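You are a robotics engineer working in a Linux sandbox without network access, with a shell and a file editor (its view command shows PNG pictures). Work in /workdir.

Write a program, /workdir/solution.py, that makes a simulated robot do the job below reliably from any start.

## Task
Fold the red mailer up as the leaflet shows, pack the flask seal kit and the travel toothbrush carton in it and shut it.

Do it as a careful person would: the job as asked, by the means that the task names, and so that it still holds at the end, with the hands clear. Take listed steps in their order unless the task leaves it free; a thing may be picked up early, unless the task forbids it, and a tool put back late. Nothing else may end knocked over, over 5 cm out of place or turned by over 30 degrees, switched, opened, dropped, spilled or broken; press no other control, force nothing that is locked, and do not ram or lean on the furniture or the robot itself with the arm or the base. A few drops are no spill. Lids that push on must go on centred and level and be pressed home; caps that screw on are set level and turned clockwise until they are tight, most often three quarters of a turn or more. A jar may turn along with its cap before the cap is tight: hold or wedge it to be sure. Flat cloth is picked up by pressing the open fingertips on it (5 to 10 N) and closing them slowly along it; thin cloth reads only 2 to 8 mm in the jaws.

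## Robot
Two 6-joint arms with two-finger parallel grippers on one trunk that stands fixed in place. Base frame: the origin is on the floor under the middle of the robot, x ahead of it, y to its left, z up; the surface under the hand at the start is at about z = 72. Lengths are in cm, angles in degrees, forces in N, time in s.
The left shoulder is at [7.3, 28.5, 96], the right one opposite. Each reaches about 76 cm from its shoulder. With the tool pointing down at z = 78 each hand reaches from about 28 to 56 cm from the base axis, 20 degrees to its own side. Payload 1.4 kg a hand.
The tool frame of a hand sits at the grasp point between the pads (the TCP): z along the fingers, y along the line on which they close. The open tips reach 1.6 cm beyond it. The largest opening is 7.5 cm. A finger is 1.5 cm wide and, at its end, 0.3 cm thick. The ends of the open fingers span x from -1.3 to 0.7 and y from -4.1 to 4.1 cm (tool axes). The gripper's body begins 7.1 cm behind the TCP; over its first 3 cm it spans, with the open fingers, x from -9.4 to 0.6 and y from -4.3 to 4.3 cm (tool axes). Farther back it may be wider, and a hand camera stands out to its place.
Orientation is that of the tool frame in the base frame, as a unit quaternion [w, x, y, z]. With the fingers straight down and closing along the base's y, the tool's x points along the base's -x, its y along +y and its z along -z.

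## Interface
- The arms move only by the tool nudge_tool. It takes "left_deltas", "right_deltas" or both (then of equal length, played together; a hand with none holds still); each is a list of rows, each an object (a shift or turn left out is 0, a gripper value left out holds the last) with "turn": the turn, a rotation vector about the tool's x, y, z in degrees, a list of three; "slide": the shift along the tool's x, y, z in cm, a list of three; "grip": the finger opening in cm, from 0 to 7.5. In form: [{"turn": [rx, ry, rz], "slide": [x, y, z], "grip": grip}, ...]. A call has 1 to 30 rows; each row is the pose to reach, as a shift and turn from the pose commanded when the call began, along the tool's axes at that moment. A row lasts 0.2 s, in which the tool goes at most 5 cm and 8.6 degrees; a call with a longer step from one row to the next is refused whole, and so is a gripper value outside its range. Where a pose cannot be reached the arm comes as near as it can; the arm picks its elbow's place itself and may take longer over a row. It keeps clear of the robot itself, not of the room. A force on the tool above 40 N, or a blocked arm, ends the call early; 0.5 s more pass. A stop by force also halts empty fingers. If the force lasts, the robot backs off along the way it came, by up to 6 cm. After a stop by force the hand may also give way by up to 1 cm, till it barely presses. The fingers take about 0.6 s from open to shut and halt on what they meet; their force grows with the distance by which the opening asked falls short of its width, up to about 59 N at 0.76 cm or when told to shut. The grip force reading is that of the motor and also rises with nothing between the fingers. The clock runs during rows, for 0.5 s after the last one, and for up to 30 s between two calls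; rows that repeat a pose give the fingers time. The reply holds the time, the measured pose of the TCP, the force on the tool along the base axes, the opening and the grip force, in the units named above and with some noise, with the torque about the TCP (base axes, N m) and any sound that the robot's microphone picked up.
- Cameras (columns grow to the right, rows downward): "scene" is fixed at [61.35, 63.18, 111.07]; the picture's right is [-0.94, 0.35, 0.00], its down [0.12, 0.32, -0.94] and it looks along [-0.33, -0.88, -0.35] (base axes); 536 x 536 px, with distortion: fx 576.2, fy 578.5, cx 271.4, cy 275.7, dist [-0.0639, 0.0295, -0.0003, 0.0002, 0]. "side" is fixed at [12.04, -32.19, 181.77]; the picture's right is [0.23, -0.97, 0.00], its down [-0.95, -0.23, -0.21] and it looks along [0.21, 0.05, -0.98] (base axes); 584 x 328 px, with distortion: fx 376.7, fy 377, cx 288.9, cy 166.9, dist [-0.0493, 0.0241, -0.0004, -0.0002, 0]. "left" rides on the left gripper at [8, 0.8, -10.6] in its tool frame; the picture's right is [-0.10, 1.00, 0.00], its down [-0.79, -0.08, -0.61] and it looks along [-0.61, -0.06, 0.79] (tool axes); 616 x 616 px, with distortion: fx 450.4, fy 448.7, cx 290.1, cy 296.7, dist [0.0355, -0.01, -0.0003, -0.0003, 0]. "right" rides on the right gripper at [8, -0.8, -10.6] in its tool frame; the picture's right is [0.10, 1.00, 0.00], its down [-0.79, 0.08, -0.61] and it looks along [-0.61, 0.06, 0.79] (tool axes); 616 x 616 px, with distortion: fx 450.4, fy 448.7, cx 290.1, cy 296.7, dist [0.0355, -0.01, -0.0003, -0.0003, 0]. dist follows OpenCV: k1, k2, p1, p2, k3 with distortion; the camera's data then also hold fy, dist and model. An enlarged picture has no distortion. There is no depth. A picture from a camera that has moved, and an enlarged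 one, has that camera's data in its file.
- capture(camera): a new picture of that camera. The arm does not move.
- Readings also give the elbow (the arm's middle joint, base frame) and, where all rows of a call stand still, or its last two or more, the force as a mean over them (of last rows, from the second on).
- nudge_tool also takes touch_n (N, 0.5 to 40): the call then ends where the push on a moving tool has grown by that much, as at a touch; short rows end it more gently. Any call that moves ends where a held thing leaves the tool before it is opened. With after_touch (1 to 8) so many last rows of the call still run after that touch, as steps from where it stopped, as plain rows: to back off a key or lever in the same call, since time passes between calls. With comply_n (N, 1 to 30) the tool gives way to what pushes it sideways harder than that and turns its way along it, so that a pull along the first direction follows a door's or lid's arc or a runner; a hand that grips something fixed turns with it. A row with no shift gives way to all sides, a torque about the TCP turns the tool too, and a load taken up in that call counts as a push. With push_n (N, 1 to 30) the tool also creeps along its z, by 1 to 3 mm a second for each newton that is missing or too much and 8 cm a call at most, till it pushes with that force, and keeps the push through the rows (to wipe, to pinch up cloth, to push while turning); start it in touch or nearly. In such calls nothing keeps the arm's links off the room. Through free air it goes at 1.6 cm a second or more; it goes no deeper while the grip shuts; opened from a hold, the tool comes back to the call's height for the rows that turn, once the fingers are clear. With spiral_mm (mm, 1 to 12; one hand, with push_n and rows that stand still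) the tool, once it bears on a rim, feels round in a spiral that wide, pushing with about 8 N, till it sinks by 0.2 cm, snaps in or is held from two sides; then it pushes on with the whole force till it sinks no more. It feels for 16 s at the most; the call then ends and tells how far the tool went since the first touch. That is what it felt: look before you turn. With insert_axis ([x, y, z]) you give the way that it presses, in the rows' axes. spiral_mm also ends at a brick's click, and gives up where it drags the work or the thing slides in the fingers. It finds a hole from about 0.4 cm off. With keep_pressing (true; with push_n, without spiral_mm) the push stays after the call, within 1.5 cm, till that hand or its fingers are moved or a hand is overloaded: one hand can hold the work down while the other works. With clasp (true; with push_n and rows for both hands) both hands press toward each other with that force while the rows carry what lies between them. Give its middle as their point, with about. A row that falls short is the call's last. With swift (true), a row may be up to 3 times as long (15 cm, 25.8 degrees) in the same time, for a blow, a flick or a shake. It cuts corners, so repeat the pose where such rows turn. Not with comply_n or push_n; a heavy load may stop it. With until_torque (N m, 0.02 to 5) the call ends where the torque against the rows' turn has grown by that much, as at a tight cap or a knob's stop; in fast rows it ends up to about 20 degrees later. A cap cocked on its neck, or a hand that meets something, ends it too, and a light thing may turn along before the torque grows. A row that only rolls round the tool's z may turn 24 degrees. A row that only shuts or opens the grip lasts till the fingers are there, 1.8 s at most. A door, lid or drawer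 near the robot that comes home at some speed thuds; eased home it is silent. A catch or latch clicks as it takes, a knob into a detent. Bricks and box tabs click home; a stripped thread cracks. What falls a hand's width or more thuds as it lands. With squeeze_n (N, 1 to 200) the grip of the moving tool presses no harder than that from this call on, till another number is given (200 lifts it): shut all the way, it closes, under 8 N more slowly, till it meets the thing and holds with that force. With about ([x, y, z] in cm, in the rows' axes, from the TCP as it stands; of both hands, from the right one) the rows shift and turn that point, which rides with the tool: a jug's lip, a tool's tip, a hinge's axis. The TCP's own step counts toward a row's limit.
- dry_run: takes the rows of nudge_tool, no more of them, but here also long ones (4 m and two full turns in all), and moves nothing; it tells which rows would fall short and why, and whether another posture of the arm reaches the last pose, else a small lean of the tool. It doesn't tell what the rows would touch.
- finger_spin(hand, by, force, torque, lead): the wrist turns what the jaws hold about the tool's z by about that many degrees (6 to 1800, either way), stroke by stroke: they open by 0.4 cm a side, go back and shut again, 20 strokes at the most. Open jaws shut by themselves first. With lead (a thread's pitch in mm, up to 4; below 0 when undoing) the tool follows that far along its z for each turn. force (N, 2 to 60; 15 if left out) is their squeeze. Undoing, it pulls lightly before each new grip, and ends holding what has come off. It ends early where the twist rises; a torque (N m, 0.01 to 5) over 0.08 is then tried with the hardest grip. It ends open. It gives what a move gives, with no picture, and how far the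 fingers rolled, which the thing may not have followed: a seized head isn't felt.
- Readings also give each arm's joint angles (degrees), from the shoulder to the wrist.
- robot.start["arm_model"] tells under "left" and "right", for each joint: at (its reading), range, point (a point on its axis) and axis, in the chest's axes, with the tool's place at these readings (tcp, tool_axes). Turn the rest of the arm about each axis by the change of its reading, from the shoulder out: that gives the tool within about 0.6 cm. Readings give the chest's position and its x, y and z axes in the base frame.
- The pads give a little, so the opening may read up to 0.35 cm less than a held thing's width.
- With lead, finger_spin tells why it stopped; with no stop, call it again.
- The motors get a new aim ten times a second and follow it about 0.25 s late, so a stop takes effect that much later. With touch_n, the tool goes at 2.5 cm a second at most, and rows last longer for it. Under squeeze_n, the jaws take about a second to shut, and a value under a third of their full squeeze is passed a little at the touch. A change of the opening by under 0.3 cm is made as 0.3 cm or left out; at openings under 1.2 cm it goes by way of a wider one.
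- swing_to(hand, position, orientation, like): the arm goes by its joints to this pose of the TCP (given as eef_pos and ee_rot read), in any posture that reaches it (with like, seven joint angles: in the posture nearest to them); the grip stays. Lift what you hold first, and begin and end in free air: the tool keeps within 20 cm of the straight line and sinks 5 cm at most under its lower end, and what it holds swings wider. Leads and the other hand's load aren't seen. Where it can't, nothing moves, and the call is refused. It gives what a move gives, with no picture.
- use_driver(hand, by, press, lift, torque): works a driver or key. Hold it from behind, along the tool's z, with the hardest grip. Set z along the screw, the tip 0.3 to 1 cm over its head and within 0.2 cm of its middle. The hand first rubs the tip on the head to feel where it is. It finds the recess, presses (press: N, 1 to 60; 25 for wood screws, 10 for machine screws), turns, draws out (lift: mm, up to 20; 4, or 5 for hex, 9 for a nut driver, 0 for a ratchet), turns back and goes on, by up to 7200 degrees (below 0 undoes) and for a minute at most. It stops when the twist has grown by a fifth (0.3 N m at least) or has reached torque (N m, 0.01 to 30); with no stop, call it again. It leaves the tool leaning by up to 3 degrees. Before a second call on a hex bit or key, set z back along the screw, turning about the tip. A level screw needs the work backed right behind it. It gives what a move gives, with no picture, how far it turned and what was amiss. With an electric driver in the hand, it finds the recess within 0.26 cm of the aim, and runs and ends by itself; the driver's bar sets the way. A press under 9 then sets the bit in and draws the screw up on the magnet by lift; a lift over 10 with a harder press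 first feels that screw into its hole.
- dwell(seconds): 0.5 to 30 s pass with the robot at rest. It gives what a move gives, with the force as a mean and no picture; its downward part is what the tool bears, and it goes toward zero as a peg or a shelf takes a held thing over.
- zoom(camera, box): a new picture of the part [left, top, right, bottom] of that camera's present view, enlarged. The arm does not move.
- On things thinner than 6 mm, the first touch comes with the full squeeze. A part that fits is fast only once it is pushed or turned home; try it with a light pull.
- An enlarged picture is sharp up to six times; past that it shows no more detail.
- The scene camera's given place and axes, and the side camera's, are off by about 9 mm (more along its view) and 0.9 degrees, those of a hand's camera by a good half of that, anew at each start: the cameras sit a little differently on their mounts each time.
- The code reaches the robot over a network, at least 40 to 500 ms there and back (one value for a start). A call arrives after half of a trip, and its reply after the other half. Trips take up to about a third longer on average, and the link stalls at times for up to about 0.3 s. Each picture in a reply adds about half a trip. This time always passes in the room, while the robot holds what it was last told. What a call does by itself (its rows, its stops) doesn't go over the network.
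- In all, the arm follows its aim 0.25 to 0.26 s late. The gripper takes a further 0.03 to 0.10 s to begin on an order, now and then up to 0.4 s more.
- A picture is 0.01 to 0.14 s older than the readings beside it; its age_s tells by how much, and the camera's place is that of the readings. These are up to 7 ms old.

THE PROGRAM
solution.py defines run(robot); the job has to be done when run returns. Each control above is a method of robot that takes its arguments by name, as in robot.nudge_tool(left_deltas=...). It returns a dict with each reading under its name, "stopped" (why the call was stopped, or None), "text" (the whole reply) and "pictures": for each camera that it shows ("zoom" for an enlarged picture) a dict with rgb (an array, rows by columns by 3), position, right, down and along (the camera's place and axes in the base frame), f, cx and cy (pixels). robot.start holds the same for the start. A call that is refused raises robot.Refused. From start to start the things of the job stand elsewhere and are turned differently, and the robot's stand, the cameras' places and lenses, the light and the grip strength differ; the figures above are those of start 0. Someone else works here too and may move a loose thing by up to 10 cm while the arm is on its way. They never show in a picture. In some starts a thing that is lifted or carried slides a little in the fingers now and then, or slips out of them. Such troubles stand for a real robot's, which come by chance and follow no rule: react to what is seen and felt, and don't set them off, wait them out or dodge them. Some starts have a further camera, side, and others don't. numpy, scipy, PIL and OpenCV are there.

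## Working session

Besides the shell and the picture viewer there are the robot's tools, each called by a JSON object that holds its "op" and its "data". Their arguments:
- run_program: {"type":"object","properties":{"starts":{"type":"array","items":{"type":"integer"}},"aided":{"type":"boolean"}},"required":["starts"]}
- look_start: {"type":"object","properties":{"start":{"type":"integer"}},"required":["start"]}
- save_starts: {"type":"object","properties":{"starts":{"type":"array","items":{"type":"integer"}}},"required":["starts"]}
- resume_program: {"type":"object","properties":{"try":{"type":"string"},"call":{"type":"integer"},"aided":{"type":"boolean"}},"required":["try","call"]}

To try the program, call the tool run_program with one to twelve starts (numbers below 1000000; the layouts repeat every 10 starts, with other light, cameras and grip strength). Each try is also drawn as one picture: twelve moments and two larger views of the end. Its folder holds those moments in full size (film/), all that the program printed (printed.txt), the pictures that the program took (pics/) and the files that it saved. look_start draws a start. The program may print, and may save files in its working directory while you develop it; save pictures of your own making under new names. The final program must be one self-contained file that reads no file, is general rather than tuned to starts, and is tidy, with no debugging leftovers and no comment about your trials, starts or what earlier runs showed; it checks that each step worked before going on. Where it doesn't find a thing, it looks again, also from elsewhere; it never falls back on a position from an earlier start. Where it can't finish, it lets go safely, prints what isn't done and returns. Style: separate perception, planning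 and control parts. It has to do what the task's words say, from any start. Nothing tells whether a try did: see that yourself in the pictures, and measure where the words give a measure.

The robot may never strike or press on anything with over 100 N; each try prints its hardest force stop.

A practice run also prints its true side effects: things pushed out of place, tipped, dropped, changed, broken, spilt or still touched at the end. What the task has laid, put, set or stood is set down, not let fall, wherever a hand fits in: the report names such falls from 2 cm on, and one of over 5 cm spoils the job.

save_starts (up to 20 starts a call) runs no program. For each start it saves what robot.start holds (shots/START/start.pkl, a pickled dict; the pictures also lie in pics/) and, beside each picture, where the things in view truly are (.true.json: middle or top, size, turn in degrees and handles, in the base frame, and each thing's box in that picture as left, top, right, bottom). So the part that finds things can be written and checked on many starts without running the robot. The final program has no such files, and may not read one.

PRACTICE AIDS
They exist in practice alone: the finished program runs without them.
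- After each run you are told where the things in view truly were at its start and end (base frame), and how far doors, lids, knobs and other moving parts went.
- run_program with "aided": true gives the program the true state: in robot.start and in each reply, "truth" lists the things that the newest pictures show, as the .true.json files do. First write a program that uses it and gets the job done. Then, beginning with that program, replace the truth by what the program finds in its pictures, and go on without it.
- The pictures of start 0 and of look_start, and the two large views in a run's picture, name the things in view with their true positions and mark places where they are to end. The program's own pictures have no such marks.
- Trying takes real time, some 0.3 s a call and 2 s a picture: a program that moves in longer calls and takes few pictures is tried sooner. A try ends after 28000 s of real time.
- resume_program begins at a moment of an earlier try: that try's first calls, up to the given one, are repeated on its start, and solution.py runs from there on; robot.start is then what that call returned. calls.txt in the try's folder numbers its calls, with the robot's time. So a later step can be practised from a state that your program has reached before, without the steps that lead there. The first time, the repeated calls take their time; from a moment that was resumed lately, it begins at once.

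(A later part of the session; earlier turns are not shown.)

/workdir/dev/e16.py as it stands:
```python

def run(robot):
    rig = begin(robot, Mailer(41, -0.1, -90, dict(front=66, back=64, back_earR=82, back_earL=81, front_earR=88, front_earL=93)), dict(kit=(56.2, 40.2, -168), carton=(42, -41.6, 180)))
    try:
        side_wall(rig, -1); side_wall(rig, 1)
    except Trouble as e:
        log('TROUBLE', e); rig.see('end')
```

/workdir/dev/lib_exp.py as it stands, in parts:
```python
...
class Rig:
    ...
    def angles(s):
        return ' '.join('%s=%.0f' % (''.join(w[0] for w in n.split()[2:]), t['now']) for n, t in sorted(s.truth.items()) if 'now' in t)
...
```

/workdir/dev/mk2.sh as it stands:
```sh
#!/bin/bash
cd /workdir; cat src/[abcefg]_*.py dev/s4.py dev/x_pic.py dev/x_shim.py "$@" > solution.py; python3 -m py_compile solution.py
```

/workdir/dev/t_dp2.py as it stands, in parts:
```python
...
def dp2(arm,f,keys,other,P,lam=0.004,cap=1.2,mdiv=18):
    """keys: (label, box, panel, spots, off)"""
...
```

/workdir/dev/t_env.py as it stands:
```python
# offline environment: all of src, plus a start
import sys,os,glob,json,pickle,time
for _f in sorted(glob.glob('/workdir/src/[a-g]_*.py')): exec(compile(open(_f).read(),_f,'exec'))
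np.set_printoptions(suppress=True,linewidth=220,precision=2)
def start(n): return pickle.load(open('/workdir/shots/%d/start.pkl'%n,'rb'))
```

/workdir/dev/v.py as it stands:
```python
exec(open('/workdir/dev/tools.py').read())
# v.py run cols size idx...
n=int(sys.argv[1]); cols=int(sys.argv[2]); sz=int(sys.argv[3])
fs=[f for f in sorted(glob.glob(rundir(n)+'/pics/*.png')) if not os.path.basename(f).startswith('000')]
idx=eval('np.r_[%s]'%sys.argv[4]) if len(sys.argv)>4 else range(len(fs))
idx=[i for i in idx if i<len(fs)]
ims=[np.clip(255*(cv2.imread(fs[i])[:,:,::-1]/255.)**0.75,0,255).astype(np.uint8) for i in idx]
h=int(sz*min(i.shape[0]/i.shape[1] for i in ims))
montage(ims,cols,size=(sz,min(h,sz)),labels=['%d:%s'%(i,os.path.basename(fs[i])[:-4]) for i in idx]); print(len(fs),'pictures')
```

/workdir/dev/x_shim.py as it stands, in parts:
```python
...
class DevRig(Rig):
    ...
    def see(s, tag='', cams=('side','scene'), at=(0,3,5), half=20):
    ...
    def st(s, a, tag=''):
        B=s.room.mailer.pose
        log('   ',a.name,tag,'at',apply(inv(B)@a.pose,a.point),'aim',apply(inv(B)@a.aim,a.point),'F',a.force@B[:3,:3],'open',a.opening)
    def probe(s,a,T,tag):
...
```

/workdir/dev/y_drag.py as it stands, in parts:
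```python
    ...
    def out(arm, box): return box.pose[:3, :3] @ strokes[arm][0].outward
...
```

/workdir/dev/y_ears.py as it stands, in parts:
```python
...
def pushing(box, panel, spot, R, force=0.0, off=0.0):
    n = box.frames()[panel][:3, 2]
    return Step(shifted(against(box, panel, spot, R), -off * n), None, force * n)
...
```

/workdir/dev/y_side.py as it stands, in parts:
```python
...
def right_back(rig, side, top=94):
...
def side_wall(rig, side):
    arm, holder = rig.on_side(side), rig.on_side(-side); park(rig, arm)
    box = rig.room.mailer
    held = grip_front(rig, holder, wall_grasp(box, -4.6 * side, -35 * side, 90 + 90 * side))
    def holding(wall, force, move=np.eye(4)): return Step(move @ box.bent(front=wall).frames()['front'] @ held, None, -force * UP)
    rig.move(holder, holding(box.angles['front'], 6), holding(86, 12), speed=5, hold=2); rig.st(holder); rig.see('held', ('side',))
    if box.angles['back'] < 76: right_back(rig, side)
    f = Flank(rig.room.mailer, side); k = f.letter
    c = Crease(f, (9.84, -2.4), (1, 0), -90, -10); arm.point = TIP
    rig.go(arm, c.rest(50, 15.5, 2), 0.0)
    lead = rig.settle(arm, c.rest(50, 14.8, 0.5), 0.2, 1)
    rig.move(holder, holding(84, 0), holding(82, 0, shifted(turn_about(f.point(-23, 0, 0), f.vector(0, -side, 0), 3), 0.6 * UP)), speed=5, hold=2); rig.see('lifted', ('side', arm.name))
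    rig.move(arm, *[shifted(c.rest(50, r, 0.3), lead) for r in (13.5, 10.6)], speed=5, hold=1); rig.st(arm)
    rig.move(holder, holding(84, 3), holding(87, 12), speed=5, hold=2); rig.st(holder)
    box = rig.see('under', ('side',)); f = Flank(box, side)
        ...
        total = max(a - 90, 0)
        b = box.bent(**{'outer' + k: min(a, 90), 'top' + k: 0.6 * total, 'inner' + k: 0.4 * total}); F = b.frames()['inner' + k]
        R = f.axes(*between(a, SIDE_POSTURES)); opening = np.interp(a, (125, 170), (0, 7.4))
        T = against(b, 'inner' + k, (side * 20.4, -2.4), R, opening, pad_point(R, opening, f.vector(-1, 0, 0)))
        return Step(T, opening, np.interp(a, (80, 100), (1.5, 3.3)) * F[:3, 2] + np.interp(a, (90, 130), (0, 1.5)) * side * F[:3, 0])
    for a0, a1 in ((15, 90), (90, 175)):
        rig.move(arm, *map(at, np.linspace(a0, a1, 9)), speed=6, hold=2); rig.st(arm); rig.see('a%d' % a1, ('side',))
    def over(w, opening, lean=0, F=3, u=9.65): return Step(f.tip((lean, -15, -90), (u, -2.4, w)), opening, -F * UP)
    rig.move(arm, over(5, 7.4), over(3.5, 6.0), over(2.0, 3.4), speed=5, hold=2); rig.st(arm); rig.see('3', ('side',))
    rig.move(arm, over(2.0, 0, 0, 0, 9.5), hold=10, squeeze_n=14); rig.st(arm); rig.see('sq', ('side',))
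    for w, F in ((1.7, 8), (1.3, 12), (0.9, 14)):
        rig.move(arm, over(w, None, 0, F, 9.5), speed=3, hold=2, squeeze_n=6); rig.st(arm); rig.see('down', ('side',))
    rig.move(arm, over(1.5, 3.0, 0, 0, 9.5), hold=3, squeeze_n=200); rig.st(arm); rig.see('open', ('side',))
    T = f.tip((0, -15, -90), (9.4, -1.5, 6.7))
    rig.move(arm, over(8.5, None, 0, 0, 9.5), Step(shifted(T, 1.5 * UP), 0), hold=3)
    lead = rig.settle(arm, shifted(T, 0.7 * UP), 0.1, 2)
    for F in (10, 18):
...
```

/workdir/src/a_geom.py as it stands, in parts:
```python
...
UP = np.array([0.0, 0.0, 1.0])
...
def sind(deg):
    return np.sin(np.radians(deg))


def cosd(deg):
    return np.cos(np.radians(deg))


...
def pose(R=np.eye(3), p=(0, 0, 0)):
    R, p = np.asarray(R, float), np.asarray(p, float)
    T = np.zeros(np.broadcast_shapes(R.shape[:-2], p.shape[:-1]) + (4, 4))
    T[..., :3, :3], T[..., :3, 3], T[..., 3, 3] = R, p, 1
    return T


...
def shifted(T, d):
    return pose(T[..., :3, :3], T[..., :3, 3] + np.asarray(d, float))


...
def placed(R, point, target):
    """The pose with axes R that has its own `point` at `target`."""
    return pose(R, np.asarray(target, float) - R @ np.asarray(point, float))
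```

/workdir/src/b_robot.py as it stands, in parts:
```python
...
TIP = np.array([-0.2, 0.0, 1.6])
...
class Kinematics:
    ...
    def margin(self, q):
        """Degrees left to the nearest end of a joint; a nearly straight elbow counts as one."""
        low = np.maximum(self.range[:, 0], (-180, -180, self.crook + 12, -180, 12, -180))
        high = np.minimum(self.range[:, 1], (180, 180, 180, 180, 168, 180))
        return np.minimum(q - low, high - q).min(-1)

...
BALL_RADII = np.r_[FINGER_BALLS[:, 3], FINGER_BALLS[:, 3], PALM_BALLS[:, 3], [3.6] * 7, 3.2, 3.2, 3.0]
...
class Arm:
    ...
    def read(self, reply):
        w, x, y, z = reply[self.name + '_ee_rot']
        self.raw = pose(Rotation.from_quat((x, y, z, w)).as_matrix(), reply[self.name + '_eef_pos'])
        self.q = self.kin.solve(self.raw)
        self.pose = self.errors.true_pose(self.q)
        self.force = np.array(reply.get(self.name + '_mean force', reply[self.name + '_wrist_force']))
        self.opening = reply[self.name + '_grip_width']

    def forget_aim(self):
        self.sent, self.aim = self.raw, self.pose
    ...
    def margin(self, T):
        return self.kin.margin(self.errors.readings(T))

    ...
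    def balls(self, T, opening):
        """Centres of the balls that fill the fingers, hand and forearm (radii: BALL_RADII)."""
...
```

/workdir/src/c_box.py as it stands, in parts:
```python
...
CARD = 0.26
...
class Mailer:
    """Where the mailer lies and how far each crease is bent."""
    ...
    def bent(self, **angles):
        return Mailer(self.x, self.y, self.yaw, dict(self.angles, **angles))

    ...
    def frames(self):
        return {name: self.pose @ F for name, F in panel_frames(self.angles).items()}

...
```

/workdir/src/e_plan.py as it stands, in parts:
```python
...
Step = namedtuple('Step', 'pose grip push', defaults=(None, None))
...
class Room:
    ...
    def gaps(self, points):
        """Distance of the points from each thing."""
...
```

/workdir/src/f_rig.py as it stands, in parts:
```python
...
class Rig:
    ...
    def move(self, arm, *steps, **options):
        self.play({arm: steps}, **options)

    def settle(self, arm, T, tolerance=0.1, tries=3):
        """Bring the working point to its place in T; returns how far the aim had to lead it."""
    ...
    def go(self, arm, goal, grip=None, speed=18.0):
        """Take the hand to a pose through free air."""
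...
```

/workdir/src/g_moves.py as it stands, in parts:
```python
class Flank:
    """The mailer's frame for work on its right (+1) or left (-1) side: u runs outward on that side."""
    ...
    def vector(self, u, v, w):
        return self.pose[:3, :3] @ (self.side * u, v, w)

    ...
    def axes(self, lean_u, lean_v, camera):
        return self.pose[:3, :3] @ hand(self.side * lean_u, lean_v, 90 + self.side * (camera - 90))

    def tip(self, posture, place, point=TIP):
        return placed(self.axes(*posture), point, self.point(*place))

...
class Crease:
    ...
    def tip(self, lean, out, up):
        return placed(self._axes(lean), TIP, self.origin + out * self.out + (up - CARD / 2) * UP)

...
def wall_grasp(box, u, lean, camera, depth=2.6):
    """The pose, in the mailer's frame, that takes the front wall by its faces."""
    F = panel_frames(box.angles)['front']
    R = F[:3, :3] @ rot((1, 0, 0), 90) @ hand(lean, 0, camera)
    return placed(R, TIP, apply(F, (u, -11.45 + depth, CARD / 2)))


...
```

```bash
cd /workdir; ls -la pics | head -30; ls runs | head -8; ls runs/002*/pics | head -20
```

```text
total 8
drwxr-xr-x 2 agent agent 4096 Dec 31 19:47 .
drwxr-xr-x 9 agent agent 4096 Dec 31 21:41 ..
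002_start4
003_start4
004_start4
005_start4
006_start4
007_start4
008_start4
009_start4
000_left.json
000_left.png
000_right.json
000_right.png
000_scene.json
000_scene.png
000_side.json
000_side.png
001_zoom.json
001_zoom.png
002_zoom.json
002_zoom.png
003_zoom.json
003_zoom.png
004_zoom.json
004_zoom.png
005_zoom.json
005_zoom.png
006_zoom.json
006_zoom.png
```

```bash
cd /workdir; python3 dev/v.py 2 3 400 '0:6'
```

```text
8 pictures
```

View /tmp/a.png

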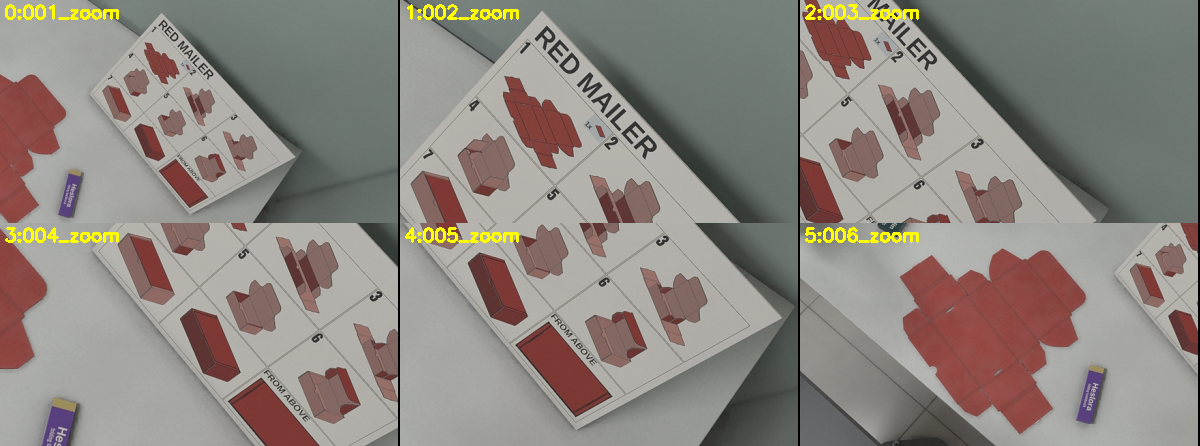

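```bash
cd /workdir; python3 - <<'EOF'
s=open('dev/y_side.py').read()
i=s.index("    rig.move(arm, over(5, 7.4)")
s=s[:i]+'''    rig.move(arm, over(5, 7.4), over(3.5, 6.0), over(2.2, 3.4), speed=5, hold=2); rig.st(arm); rig.see('3', ('side',))
    rig.move(arm, over(2.2, 0, 0, 0, 9.5), hold=10, squeeze_n=14); rig.st(arm); rig.see('sq', ('side',))
    if first:
        release(rig, holder); box = rig.see('front free', ('side',))
        g = Flank(box, -side)
        def wing(a, force=0.0, off=0.0): return pushing(box.bent(back=a), 'wing' + g.letter, (-side * 11.5, 16.8), g.axes(60, -15, -160), force, off)
        T = wing(76, 0, 1.2).pose
        rig.go(holder, shifted(T, g.vector(4, 0, 1)), 0.0)
        rig.move(holder, T, *[wing(a, 1) for a in np.linspace(78, 90, 3)], speed=7, hold=2); rig.st(holder); rig.see('pushed', ('side',))
    rig.move(arm, over(2.4, 1.5, 0, 0, 9.5), hold=3, squeeze_n=200); rig.st(arm); rig.see('ajar', ('side',))
    rig.move(arm, over(2.4, 0, 0, 0, 9.5), hold=10, squeeze_n=6); rig.st(arm); rig.see('sq6', ('side',))
    for w, F in ((2.0, 8), (1.5, 12), (1.0, 14)):
        rig.move(arm, over(w, None, 0, F, 9.5), speed=3, hold=2); rig.st(arm); rig.see('down', ('side',))
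    rig.move(arm, over(1.5, 3.0, 0, 0, 9.5), hold=3, squeeze_n=200); rig.st(arm); rig.see('open', ('side',))
    T = f.tip((0, -15, -90), (9.4, -1.5, 6.7))
    rig.move(arm, over(8.5, None, 0, 0, 9.5), Step(shifted(T, 1.5 * UP), 0), hold=3)
    lead = rig.settle(arm, shifted(T, 0.7 * UP), 0.1, 2)
    for F in (10, 18):
        rig.move(arm, Step(shifted(T, lead), None, -F * UP), hold=2); rig.st(arm); rig.see('F%d' % F, ('side',))
    rig.move(arm, Step(T, None, (0, 0, 0)), shifted(T, 4 * UP))
    if first: rig.move(holder, wing(80), shifted(wing(80).pose, g.vector(5, 0, 1)))
    else: release(rig, holder)
    rig.see('side done')

def release(rig, holder):
    rig.move(holder, Step(holder.aim, None, (0, 0, 0)), hold=1); rig.move(holder, Step(holder.aim, 3.0), hold=2, squeeze_n=200)
    rig.move(holder, shifted(holder.aim, -5 * holder.aim[:3, 2]))
'''
s=s.replace("    if box.angles['back'] < 76: right_back(rig, side)","    first = box.angles['back'] < 84\n    if first: right_back(rig, side)")
open('dev/y_side.py','w').write(s)
EOF
dev/mk2.sh dev/y_items.py dev/y_drag.py dev/y_walls.py dev/y_ears.py dev/y_side.py dev/e16.py && python3 dev/mock2.py 4 100000 | grep '!!\|TROU\|ok\|mock'
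```

```text
ok 122 calls 195 s robot 2 s cpu
```

{"op": "resume_program", "data": {"try": "043_start4", "call": 196, "aided": true}}

```text
start 4: the program ran to its end; ended at 549 s after 91 calls; force stops 0; side effects: spares mailer front is still touched; spares mailer right inner is still touched; spares mailer flap is still touched; picture: runs/055_start4/film.png
truly, at the start (base frame, cm): red mailer middle [45.6, 6.1, 72.1], turned -102.0 degrees; flask seal kit middle [56.2, 40.2, 72.9], turned -168.0 degrees; red mailer inside top [46.0, 6.0, 72.3], turned -102.0 degrees; travel toothbrush carton middle [52.6, -21.5, 72.9], turned -156.0 degrees; red mailer right inner wall middle [41.3, -13.3, 72.1], turned to -0.0 degrees (shut 90.0, open 0.0); red mailer right wall top middle [42.0, -10.0, 72.1], turned to -0.0 degrees (shut 90.0, open 0.0); red mailer left inner wall middle [49.9, 25.5, 72.1], turned to -0.0 degrees (shut 90.0, open 0.0)
truly, at the end (base frame, cm): red mailer middle [40.3, 0.2, 72.2], turned -93.0 degrees; flask seal kit middle [56.2, 40.2, 72.9], turned -168.0 degrees; red mailer inside top [40.7, 0.2, 72.3], turned -93.0 degrees; travel toothbrush carton middle [42.0, -41.6, 72.9], turned -180.0 degrees; red mailer right front ear middle [36.9, -9.1, 75.2], turned to 89.4 degrees (shut 90.0, open 0.0); red mailer right inner wall middle [39.8, -8.7, 75.6], turned to 104.3 degrees (shut 90.0, open 0.0); red mailer right outer wall middle [39.8, -9.6, 75.3], turned to 89.6 degrees (shut 90.0, open 0.0); red mailer right wall top middle [39.8, -9.3, 78.6], turned to 70.6 degrees (shut 90.0, open 0.0); red mailer left front ear middle [37.8, 9.9, 75.2], turned to 89.4 degrees (shut 90.0, open 0.0); red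 mailer front wall middle [35.1, 0.5, 75.3], turned to 88.6 degrees (shut 90.0, open 0.0); red mailer right back ear middle [42.8, -9.4, 75.2], turned to 89.4 degrees (shut 90.0, open 0.0); red mailer left inner wall middle [40.8, 9.4, 75.4], turned to 85.8 degrees (shut 90.0, open 0.0); red mailer left wall top middle [40.8, 9.8, 78.5], turned to 93.5 degrees (shut 90.0, open 0.0); red mailer left outer wall middle [40.8, 10.1, 75.3], turned to 89.6 degrees (shut 90.0, open 0.0); red mailer left back ear middle [43.7, 9.6, 75.3], turned to 89.4 degrees (shut 90.0, open 0.0); red mailer right lid wing middle [45.2, -11.0, 83.5], turned to 1.4 degrees (shut 90.0, open 0.0)
truly, parts that move: red mailer right inner wall turns from 90 (shut) to 0 (open) degrees: -0 at the start, -0 to 104.3 on the way, 104.3 at the end; red mailer right wall top turns from 90 (shut) to 0 (open) degrees: -0 at the start, -0 to 94.9 on the way, 70.6 at the end; red mailer left inner wall turns from 90 (shut) to 0 (open) degrees: -0 at the start, -0 to 110.8 on the way, 85.8 at the end; red mailer right front ear turns from 90 (shut) to 0 (open) degrees: 88.4 at the start, 88.3 to 89.4 on the way, 89.4 at the end; red mailer left front ear turns from 90 (shut) to 0 (open) degrees: 92.6 at the start, 89.4 to 92.6 on the way, 89.4 at the end; red mailer left wall top turns from 90 (shut) to 0 (open) degrees: -0 at the start, -0 to 94.7 on the way, 93.5 at the end; red mailer left outer wall turns from 90 (shut) to 0 (open) degrees: 0 at the start, 0 to 90.4 on the way, 89.6 at the end; red mailer front wall turns from 90 (shut) to 0 (open) degrees: 66.4 at the start, 65.7 to 88.9 on the way, 88.6 at the end
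```

```bash
cd /workdir; dev/lg | cut -c1-170 | tail -n +20 | sed 's/be[LR]=[0-9]* //g; s/fe[LR]=[0-9]* //g; s/ aim [^]]*]//; s/wing[LR]=[0-9]*//g'
```

```text
#29 3 box 40.9 -1.2 -91 back=81 front=88 innerL=79 outerL=89 topL=81 
    left  at [-9.5, -2.38, 1.89] F [-0.66, 0.05, 0.25] open 0.88
#31 sq box 40.9 -1.2 -91 back=81 front=88 innerL=111 outerL=90 topL=69 
#35 front free box 40.9 -1.2 -91 back=81 front=88 innerL=111 outerL=90 topL=69 
    right  at [11.53, 6.69, 11.62] F [0.85, 4.55, -3.08] open 0.0
   tilt 1 [40.8, -1.2, 72.3]
#39 pushed box 40.8 -1.2 -92 back=85 front=88 innerL=110 lid=2 outerL=90 topL=70  
    left  at [-9.54, -2.65, 2.13] F [0.39, 1.04, -2.73] open 1.5
   tilt 1 [40.3, -0.9, 72.2]
#41 ajar box 40.3 -0.9 -93 back=85 front=87 innerL=106 lid=2 outerL=90 topL=68  
    left  at [-9.35, -2.58, 2.25] F [0.14, 0.94, 0.08] open 0.91
   tilt 1 [40.3, -0.9, 72.3]
#43 sq6 box 40.3 -0.9 -92 back=86 front=86 innerL=110 lid=1 outerL=90 topL=70  
    left  at [-9.58, -2.39, 1.91] F [-0.55, -0.33, 10.12] open 0.91
#45 down box 40.4 -1.0 -92 back=86 front=86 innerL=110 outerL=90 topL=70  
    left  at [-9.66, -2.63, 0.47] F [-0.12, 0.78, 10.03] open 0.94
#47 down box 40.4 -0.9 -92 back=86 front=86 innerL=108 outerL=90 topL=72  
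    left  at [-9.59, -2.64, 0.45] F [-2.21, -2.35, 14.8] open 0.94
#49 down box 40.4 -0.9 -92 back=86 front=86 innerL=108 outerL=90 topL=72  
    left  at [-9.52, -2.19, 1.32] F [-0.21, 0.09, -1.42] open 3.03
#51 open box 40.4 -0.8 -93 back=86 front=82 innerL=107 outerL=90 topL=72  
    left  at [-9.13, -1.56, 6.71] F [0.37, 0.7, 11.46] open 0.0
#57 F10 box 40.3 -0.8 -93 back=86 front=82 innerL=100 outerL=90 topL=79  
>> 58 heard: click
    left  at [-9.17, -1.49, 6.48] F [-1.59, -2.51, 18.43] open 0.0
#59 F18 box 40.3 -0.8 -93 back=88 front=88 innerL=86 outerL=90 topL=95  
#63 side done box 40.4 -0.7 -94 back=88 front=88 innerL=86 outerL=90 topL=94  
    left gripped at [-4.67, -5.13, 3.8] F [0.33, -0.72, 0.23] open 0.26
    left  at [-4.69, -5.33, 3.71] F [-1.09, 1.46, 12.34] open 0.26
   tilt 2 [40.4, -0.8, 72.3]
#71 held box 40.4 -0.8 -94 back=88 front=88 innerL=86 outerL=90 topL=94 
   tilt 6 [40.1, -0.2, 74.0]
#77 lifted box 40.1 -0.2 -94 back=88 front=88 innerL=86 outerL=90 topL=94 
    right  at [21.73, -1.61, 0.36] F [5.53, 1.19, -1.7] open 0.0
    left  at [-5.16, -5.27, 3.72] F [-3.23, -3.38, 17.69] open 0.26
#80 under box 40.2 0.3 -93 back=88 front=88 innerL=86 innerR=4 outerL=90 outerR=6 topL=94 topR=4 
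    right  at [9.65, -2.42, 11.03] F [0.94, 0.07, -2.59] open 0.0
   tilt 1 [40.2, 0.3, 72.2]
#82 a90 box 40.2 0.3 -93 front=89 innerL=86 innerR=6 outerL=90 outerR=88 topL=94 topR=7 
    right  at [8.2, -2.34, 7.22] F [3.21, -3.38, 1.49] open 7.36
#84 a175 box 40.2 0.3 -93 front=89 innerL=86 innerR=12 outerL=90 outerR=87 topL=94 topR=76 
    right  at [9.09, -2.57, 1.97] F [-1.46, 0.36, 2.5] open 3.37
#86 3 box 40.2 0.3 -93 front=89 innerL=86 innerR=63 outerL=90 outerR=89 topL=94 topR=95 
    right  at [9.06, -2.48, 2.05] F [0.99, -1.13, -0.02] open 2.25
#88 sq box 40.3 0.2 -93 front=89 innerL=86 innerR=74 outerL=90 outerR=89 topL=94 topR=90 
>> 89 stopped in row 3 (right hand): the held thing left the tool; the commanded pose is now the measured one
stopped stopped in row 3 (right hand): the held thing left the tool; the commanded pose is now the measured one
TROUBLE the move ended early: stopped in row 3 (right hand): the held thing left the tool; the commanded pose is now the measured one
#91 end box 40.3 0.2 -93 front=89 innerL=86 innerR=104 outerL=90 outerR=90 topL=94 topR=71 
```

```bash
cd /workdir; python3 - <<'EOF'
s=open('dev/y_side.py').read()
s=s.replace("over(2.2, 3.4), speed=5, hold=2)","over(2.0, 3.6), speed=5, hold=2)")
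s=s.replace("rig.move(arm, over(2.2, 0, 0, 0, 9.5), hold=10, squeeze_n=14)","rig.move(arm, over(2.2, 0, 0, -1, 9.5), hold=8, squeeze_n=30)")
s=s.replace("over(2.4, 1.5, 0, 0, 9.5), hold=3, squeeze_n=200)","over(3.0, arm.opening + 0.5, 0, 0, 9.5), hold=3, squeeze_n=200)")
s=s.replace("over(2.4, 0, 0, 0, 9.5), hold=10, squeeze_n=6)","over(3.0, 0, 0, 0, 9.5), hold=8, squeeze_n=12)")
s=s.replace("((2.0, 8), (1.5, 12), (1.0, 14))","((2.5, 16), (2.0, 22), (1.5, 28))")
open('dev/y_side.py','w').write(s)
s=open('dev/x_shim.py').read()
s=s.replace("'open',a.opening)","'open',a.opening,a.squeeze)")
open('dev/x_shim.py','w').write(s)
s=open('src/b_robot.py').read()
s=s.replace("        self.opening = reply[self.name + '_grip_width']\n","        self.opening = reply[self.name + '_grip_width']\n        self.squeeze = reply[self.name + '_finger_force']\n")
open('src/b_robot.py','w').write(s)
EOF
cat > dev/l2 <<'EOF'
#!/bin/bash
/workdir/dev/lg $2 | tail -n +${1:-1} | sed 's/be[LR]=[0-9]* //g; s/fe[LR]=[0-9]* //g; s/ aim [^]]*]//' | grep -v '   item' | cut -c1-170
EOF
chmod +x dev/l2
dev/mk2.sh dev/y_items.py dev/y_drag.py dev/y_walls.py dev/y_ears.py dev/y_side.py dev/e16.py && python3 dev/mock2.py 4 100000 | grep '!!\|TROU\|ok\|mock'
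```

```text
ok 122 calls 198 s robot 2 s cpu
```

{"op": "resume_program", "data": {"try": "043_start4", "call": 196, "aided": true}}

```text
start 4: the program ran to its end; ended at 575 s after 112 calls; force stops 0; side effects: none; picture: runs/056_start4/film.png
truly, at the start (base frame, cm): red mailer middle [45.6, 6.1, 72.1], turned -102.0 degrees; flask seal kit middle [56.2, 40.2, 72.9], turned -168.0 degrees; red mailer inside top [46.0, 6.0, 72.3], turned -102.0 degrees; travel toothbrush carton middle [52.6, -21.5, 72.9], turned -156.0 degrees; red mailer right inner wall middle [41.3, -13.3, 72.1], turned to -0.0 degrees (shut 90.0, open 0.0); red mailer right wall top middle [42.0, -10.0, 72.1], turned to -0.0 degrees (shut 90.0, open 0.0); red mailer left inner wall middle [49.9, 25.5, 72.1], turned to -0.0 degrees (shut 90.0, open 0.0)
truly, at the end (base frame, cm): red mailer middle [40.6, 0.1, 72.1], turned -92.0 degrees; flask seal kit middle [56.2, 40.2, 72.9], turned -168.0 degrees; red mailer inside top [41.0, 0.0, 72.3], turned -92.0 degrees; travel toothbrush carton middle [42.0, -41.6, 72.9], turned -180.0 degrees; red mailer right wall top middle [40.2, -9.5, 78.4], turned to 94.3 degrees (shut 90.0, open 0.0); red mailer left wall top middle [41.0, 9.6, 78.4], turned to 93.3 degrees (shut 90.0, open 0.0); red mailer left front ear middle [38.1, 9.7, 75.2], turned to 89.4 degrees (shut 90.0, open 0.0); red mailer right lid wing middle [45.5, -11.2, 83.4], turned to 1.4 degrees (shut 90.0, open 0.0); red mailer left inner wall middle [41.0, 9.2, 75.3], turned to 86.0 degrees (shut 90.0, open 0.0); red mailer left outer wall middle [41.0, 9.9, 75.3], turned to 89.6 degrees (shut 90.0, open 0.0); red mailer right front ear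 middle [37.3, -9.3, 75.2], turned to 89.4 degrees (shut 90.0, open 0.0); red mailer right inner wall middle [40.2, -9.1, 75.3], turned to 85.1 degrees (shut 90.0, open 0.0); red mailer right outer wall middle [40.2, -9.8, 75.3], turned to 89.6 degrees (shut 90.0, open 0.0); red mailer front wall middle [35.4, 0.3, 75.3], turned to 89.0 degrees (shut 90.0, open 0.0); red mailer right back ear middle [43.1, -9.6, 75.2], turned to 89.4 degrees (shut 90.0, open 0.0); red mailer left back ear middle [43.9, 9.4, 75.2], turned to 89.4 degrees (shut 90.0, open 0.0)
truly, parts that move: red mailer right inner wall turns from 90 (shut) to 0 (open) degrees: -0 at the start, -0 to 111.4 on the way, 85.1 at the end; red mailer right wall top turns from 90 (shut) to 0 (open) degrees: -0 at the start, -0 to 95.2 on the way, 94.3 at the end; red mailer left inner wall turns from 90 (shut) to 0 (open) degrees: -0 at the start, -0 to 110.7 on the way, 86 at the end; red mailer right front ear turns from 90 (shut) to 0 (open) degrees: 88.4 at the start, 88.3 to 89.8 on the way, 89.4 at the end; red mailer left front ear turns from 90 (shut) to 0 (open) degrees: 92.6 at the start, 89.4 to 92.6 on the way, 89.4 at the end; red mailer left wall top turns from 90 (shut) to 0 (open) degrees: -0 at the start, -0 to 94.5 on the way, 93.3 at the end; red mailer left outer wall turns from 90 (shut) to 0 (open) degrees: 0 at the start, 0 to 90.3 on the way, 89.6 at the end; red mailer front wall turns from 90 (shut) to 0 (open) degrees: 66.4 at the start, 65.9 to 89 on the way, 89 at the end
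```

```bash
cd /workdir; dev/l2 21 | sed 's/wing[LR]=[0-9]*//g; s/box [^ ]* [^ ]* [^ ]*//' | grep -v tilt
```

```text
    left  at [-9.53, -2.48, 1.9] F [0.39, 0.85, -0.12] open 0.87 30.6
#30 sq  back=81 front=88 innerL=110 outerL=90 topL=70 
#34 front free  back=81 front=88 innerL=110 outerL=90 topL=70 
    right  at [11.42, 6.84, 11.65] F [0.89, 4.66, -2.84] open 0.0 46.1
#38 pushed  back=84 front=87 innerL=109 lid=3 outerL=90 topL=71  
    left  at [-9.6, -2.84, 2.86] F [1.59, 2.67, -2.13] open 1.39 0.6
#40 ajar  back=85 front=87 innerL=106 lid=2 outerL=90 topL=68  
    left  at [-9.24, -2.74, 2.9] F [-0.15, 0.17, 0.2] open 0.9 12.9
#42 sq6  back=86 front=87 innerL=111 lid=2 outerL=90 topL=69  
    left  at [-9.7, -2.81, 2.13] F [-0.47, -0.67, 15.07] open 0.91 12.8
#44 down  back=86 front=87 innerL=107 lid=1 outerL=90 topL=73  
    left  at [-9.67, -2.7, 0.52] F [-0.1, -0.09, 16.03] open 0.9 12.6
#46 down  back=86 front=87 innerL=104 outerL=90 topL=76  
    left  at [-9.81, -2.74, 0.44] F [-0.88, -1.26, 25.08] open 0.91 13.9
#48 down  back=86 front=87 innerL=104 outerL=90 topL=77  
    left  at [-9.67, -2.55, 0.83] F [0.66, 1.68, -1.49] open 3.02 0.1
#50 open  back=86 front=86 innerL=104 outerL=90 topL=76  
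>> 55 heard: click
    left  at [-9.22, -1.52, 6.62] F [-1.02, -2.45, 10.85] open 0.0 45.0
#56 F10  back=88 front=88 innerL=92 outerL=90 topL=87  
    left  at [-9.17, -1.45, 6.46] F [0.53, -0.32, 19.37] open 0.0 44.9
#58 F18  back=88 front=88 innerL=86 outerL=90 topL=94  
#62 side done  back=88 front=88 innerL=86 outerL=90 topL=93  
    left gripped at [-4.65, -5.04, 3.79] F [0.44, 0.02, 0.36] open 0.26 30.3
    left  at [-4.73, -5.27, 3.71] F [-0.11, 1.64, 10.82] open 0.26 31.0
#70 held  back=88 front=88 innerL=86 outerL=90 topL=93 
#75 lifted  back=88 front=88 innerL=86 outerL=90 topL=93 
    right  at [21.58, -1.76, 0.38] F [4.84, 1.26, -0.2] open 0.0 44.4
    left  at [-5.08, -5.24, 3.72] F [-2.49, -4.57, 16.25] open 0.26 30.9
#78 under  back=88 front=88 innerL=86 innerR=4 outerL=90 outerR=6 topL=93 topR=4 
    right  at [9.66, -2.41, 11.11] F [1.54, -0.56, -1.72] open 0.0 45.5
#80 a90  front=89 innerL=86 innerR=6 outerL=90 outerR=88 topL=93 topR=7 
    right  at [8.22, -2.31, 7.35] F [2.67, -3.14, 1.41] open 7.41 0.1
#82 a175  front=89 innerL=86 innerR=13 outerL=90 outerR=88 topL=93 topR=74 
    right  at [9.27, -2.59, 1.71] F [-0.93, -0.05, 2.5] open 3.61 0.3
#84 3  back=88 front=88 innerL=86 innerR=65 outerL=90 outerR=89 topL=93 topR=95
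    right  at [9.57, -2.52, 2.08] F [0.97, -0.94, -1.16] open 0.87 29.1
#86 sq  front=88 innerL=86 innerR=109 outerL=90 outerR=90 topL=93 topR=71 
    right  at [9.33, -2.47, 3.08] F [-0.31, 1.45, -2.32] open 1.36 0.2
#88 ajar  front=88 innerL=86 innerR=109 outerL=90 outerR=90 topL=93 topR=70 
    right  at [9.51, -2.45, 3.08] F [1.23, -0.49, -0.1] open 0.88 14.4
#90 sq6  front=88 innerL=86 innerR=111 outerL=90 outerR=90 topL=93 topR=69 
>> 91 heard: click
    right  at [9.45, -2.61, 2.19] F [0.01, 0.7, 15.57] open 0.94 11.5
#92 down  front=88 innerL=86 innerR=99 outerL=90 outerR=90 topL=93 topR=81 
    right  at [9.56, -2.96, 0.57] F [-1.14, 2.39, 14.25] open 0.92 11.3
#94 down  back=89 front=88 innerL=86 innerR=96 outerL=90 outerR=90 topL=93 topR=84
    right  at [9.7, -3.29, 0.05] F [-0.94, 2.46, 21.83] open 0.92 10.9
#96 down  back=89 front=88 innerL=86 innerR=96 outerL=90 outerR=90 topL=93 topR=84
    right  at [9.95, -2.88, 0.74] F [0.62, -0.05, -1.86] open 3.02 0.2
#98 open  back=89 front=88 innerL=86 innerR=96 outerL=90 outerR=90 topL=93 topR=83
    right  at [9.32, -1.86, 6.68] F [-1.09, 1.42, 12.08] open 0.0 43.4
#104 F10  front=88 innerL=86 innerR=92 outerL=90 outerR=90 topL=93 topR=88 
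    right  at [9.28, -1.96, 6.48] F [-1.54, 1.35, 19.16] open 0.0 43.4
#106 F18  front=88 innerL=86 innerR=85 outerL=90 outerR=90 topL=93 topR=94 
#112 side done  front=89 innerL=86 innerR=85 outerL=90 outerR=90 topL=93 topR=94 
```

```bash
cd /workdir; sed -i 's/over(3.0, 0, 0, 0, 9.5), hold=8, squeeze_n=12/over(3.0, 0, 0, 0, 9.5), hold=8, squeeze_n=17/' dev/y_side.py; tail -4 runs/056_start4/calls.txt; cat > /tmp/t1.py <<'EOF'
exec(open('/workdir/dev/t_chk.py').read())
print(L.kin.range, L.kin.wrist, L.kin.links)
ER=dict(front=89,back=89,front_earL=89,front_earR=89,back_earL=89,back_earR=89,outerL=90,outerR=90,topL=92,topR=92,innerL=88,innerR=88)
def grasp(u,r,beta,cam):
    # in the flap's flat frame: radial +v, normal +w
    z=np.array([sind(beta),-cosd(beta),0]); y=np.array([0,0,1.])*cam; x=np.cross(y,z)
    return placed(np.column_stack([x,y,z]),TIP,(u,21.3+r,CARD/2))
res=[]
for y0 in (0,-6):
  box=Mailer(41,y0,-90,ER)
  for beta in range(20,111,10):
    for cam in (1,-1):
      for u,r in ((-4.5,2.0),(-4.5,3.2),(-2,2.5)):
        G=grasp(u,r,beta,cam); out=[]
        for phi in range(0,161,10):
            best_=(-9,)
            for lam in ((0,) if phi==0 else (-15,0,12)):
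                b=box.bent(flap=phi,lid=lam); room.mailer=b; T=b.frames()['flap']@G
                C=L.balls(T,1.0); g=min((v-BALL_RADII).min() for k,v in room.gaps(C).items() if k!='flap'); m=L.margin(T)
                best_=max(best_,(min(g/0.4,m/8,1.5)-abs(lam)/100,lam,g,m))
            if best_[0]<0.5: break
            out.append(best_)
        if out: res.append((len(out)*10-10,min(o[0] for o in out),y0,beta,cam,u,r,np.round(best_[1:],1).tolist(),[o[1] for o in out]))
for r in sorted(res,reverse=True)[:14]: print(r)
EOF
python3 /tmp/t1.py | sed 's/np.float64//g'
```

```text
305 573.5 s nudge_tool
306 574.7 s nudge_tool
307 574.7 s zoom
308 574.8 s zoom
[[-148.  173.]
 [ -88.  118.]
 [   2.  175.]
 [ -88.   88.]
 [   2.  178.]
 [-118.  118.]] [ -4.4   -0.   -16.63] ((26.404252664893505), (25.218110555709764), (7.394183477220878))
(100, (0.9804293247351538), -6, 30, -1, -2, 2.5, [-15.0, 1.7, -7.8], [0, 0, 0, 0, 0, 0, 0, 0, 0, -15, -15])
(100, (0.9413608597658318), -6, 20, -1, -4.5, 2.0, [-15.0, 1.3, -7.8], [0, 0, 0, 0, 0, 0, 0, 0, 0, -15, -15])
(100, (0.5920061134899214), -6, 30, -1, -4.5, 2.0, [-15.0, 1.2, -11.0], [0, 0, 0, 0, 0, 0, 0, 0, 0, -15, -15])
(100, (0.5498713584447671), 0, 20, -1, -2, 2.5, [-15.0, 1.8, -14.0], [0, 0, 0, 0, 0, 0, 0, 0, 0, -15, -15])
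(90, 1.35, 0, 50, -1, -2, 2.5, [-15.0, 1.7, -4.5], [0, 0, 0, 0, 0, 0, 0, 0, -15, -15])
(90, 1.35, 0, 40, -1, -2, 2.5, [-15.0, 1.8, -2.9], [0, 0, 0, 0, 0, 0, 0, 0, -15, -15])
(90, 1.35, 0, 40, -1, -4.5, 3.2, [-15.0, 2.5, -7.0], [0, 0, 0, 0, 0, 0, 0, 0, -15, -15])
(90, 1.35, 0, 40, -1, -4.5, 2.0, [-15.0, 1.3, -5.2], [0, 0, 0, 0, 0, 0, 0, 0, -15, -15])
(90, 1.35, 0, 30, -1, -2, 2.5, [-15.0, 1.9, 0.5], [0, 0, 0, 0, 0, 0, 0, 0, -15, -15])
(90, 1.35, 0, 30, -1, -4.5, 3.2, [-15.0, 1.8, -3.7], [0, 0, 0, 0, 0, 0, 0, 0, -15, -15])
(90, 1.35, 0, 30, -1, -4.5, 2.0, [-15.0, 1.4, -2.3], [0, 0, 0, 0, 0, 0, 0, 0, -15, -15])
(90, 1.35, 0, 20, -1, -4.5, 3.2, [-15.0, 1.6, 1.2], [0, 0, 0, 0, 0, 0, 0, 0, 0, -15])
(90, 1.35, 0, 20, -1, -4.5, 2.0, [-15.0, 1.5, 2.4], [0, 0, 0, 0, 0, 0, 0, 0, 0, -15])
(90, 1.35, -6, 70, -1, -2, 2.5, [-15.0, 1.6, 2.1], [0, 0, 0, 0, 0, 0, 0, 0, -15, -15])
```

```bash
cd /workdir; cat dev/t_dp.py | head -20; cat > /tmp/t2.py <<'EOF'
exec(open('/workdir/dev/t_dp2.py').read())
ER=dict(front=89,back=89,front_earL=89,front_earR=89,back_earL=89,back_earR=89,outerL=90,outerR=90,topL=92,topR=92,innerL=88,innerR=88)
box=Mailer(41,0,-90,ER); f=Flank(box,-1)
H=box.pose@wall_grasp(box,4.6,35,0)
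P=list(itertools.product(range(0,71,10),range(-50,21,10),range(-180,180,15)))
keys=[(a,box.bent(wingL=a),'wingL',[(-12.8,17.0),(-12.0,16.0)],off) for a,off in ((0,1.2),(0,0),(30,0),(60,0),(90,0),(120,0),(150,0))]
dp2(L,f,keys,(R,H,0.3),P)
EOF
python3 /tmp/t2.py
```

```text
exec(open('/workdir/dev/t_chk.py').read())
NEAR=np.flatnonzero(BALL_DEPTH[:FINGERS]>0.5)
def touch(Rs,F,spot,op=0.0):
    T=pose(Rs,apply(F,(*spot,0))-Rs@TIP); n=F[:3,2]
    d=((apply(T,finger_centres(op)[NEAR])-F[:3,3])@n+BALL_RADII[NEAR]).max(-1)
    return pose(Rs,T[...,:3,3]-d[...,None]*n)
def score(arm,T,box,other,skip=2.0,op=0,ignore=()):
    room.mailer=box; C=arm.balls(T,op)
    cl=(np.min([g for k,g in room.gaps(C).items() if k not in ignore],0)-BALL_RADII)[:,BALL_DEPTH<1.6-skip].min(1)
    mg=arm.margin(T); ag=arms_gap(C,other[0].balls(other[1],other[2])) if other else 99+0*mg
    return cl,mg,ag
def dp(arm,f,keys,other,P,lam=0.004,cap=0.8):
    """keys: (label, box, panel, spot)"""
    P=np.array(P,float); Rs=np.array([f.axes(*p) for p in P]); S=[]
    for lab,box,panel,spot in keys:
        T=touch(Rs,box.frames()[panel],spot); ok=arm.margin(T)>5
        cl=np.full(len(P),-9.); mg=cl.copy(); ag=cl.copy()
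        cl[ok],mg[ok],ag[ok]=score(arm,T[ok],box,other)
        S.append((np.minimum(np.minimum(np.minimum(cl,mg/20),ag/4),cap),cl,mg,ag))
    idx=[np.argsort(-s[0])[:500] for s in S]
   0 [60, 0, -105] [-12.8  17. ] c1.2 m18 a17.2
   0 [70, 10, -105] [-12.8  17. ] c0.5 m9 a16.6
   30 [60, 10, -105] [-12.8  17. ] c1.0 m18 a15.2
   60 [60, -10, -120] [-12.8  17. ] c1.1 m19 a13.2
   90 [60, -20, -120] [-12.8  17. ] c1.3 m24 a10.8
   120 [60, -30, -120] [-12.8  17. ] c1.3 m31 a8.9
   150 [50, -50, -135] [-12.8  17. ] c1.1 m19 a8.2
```

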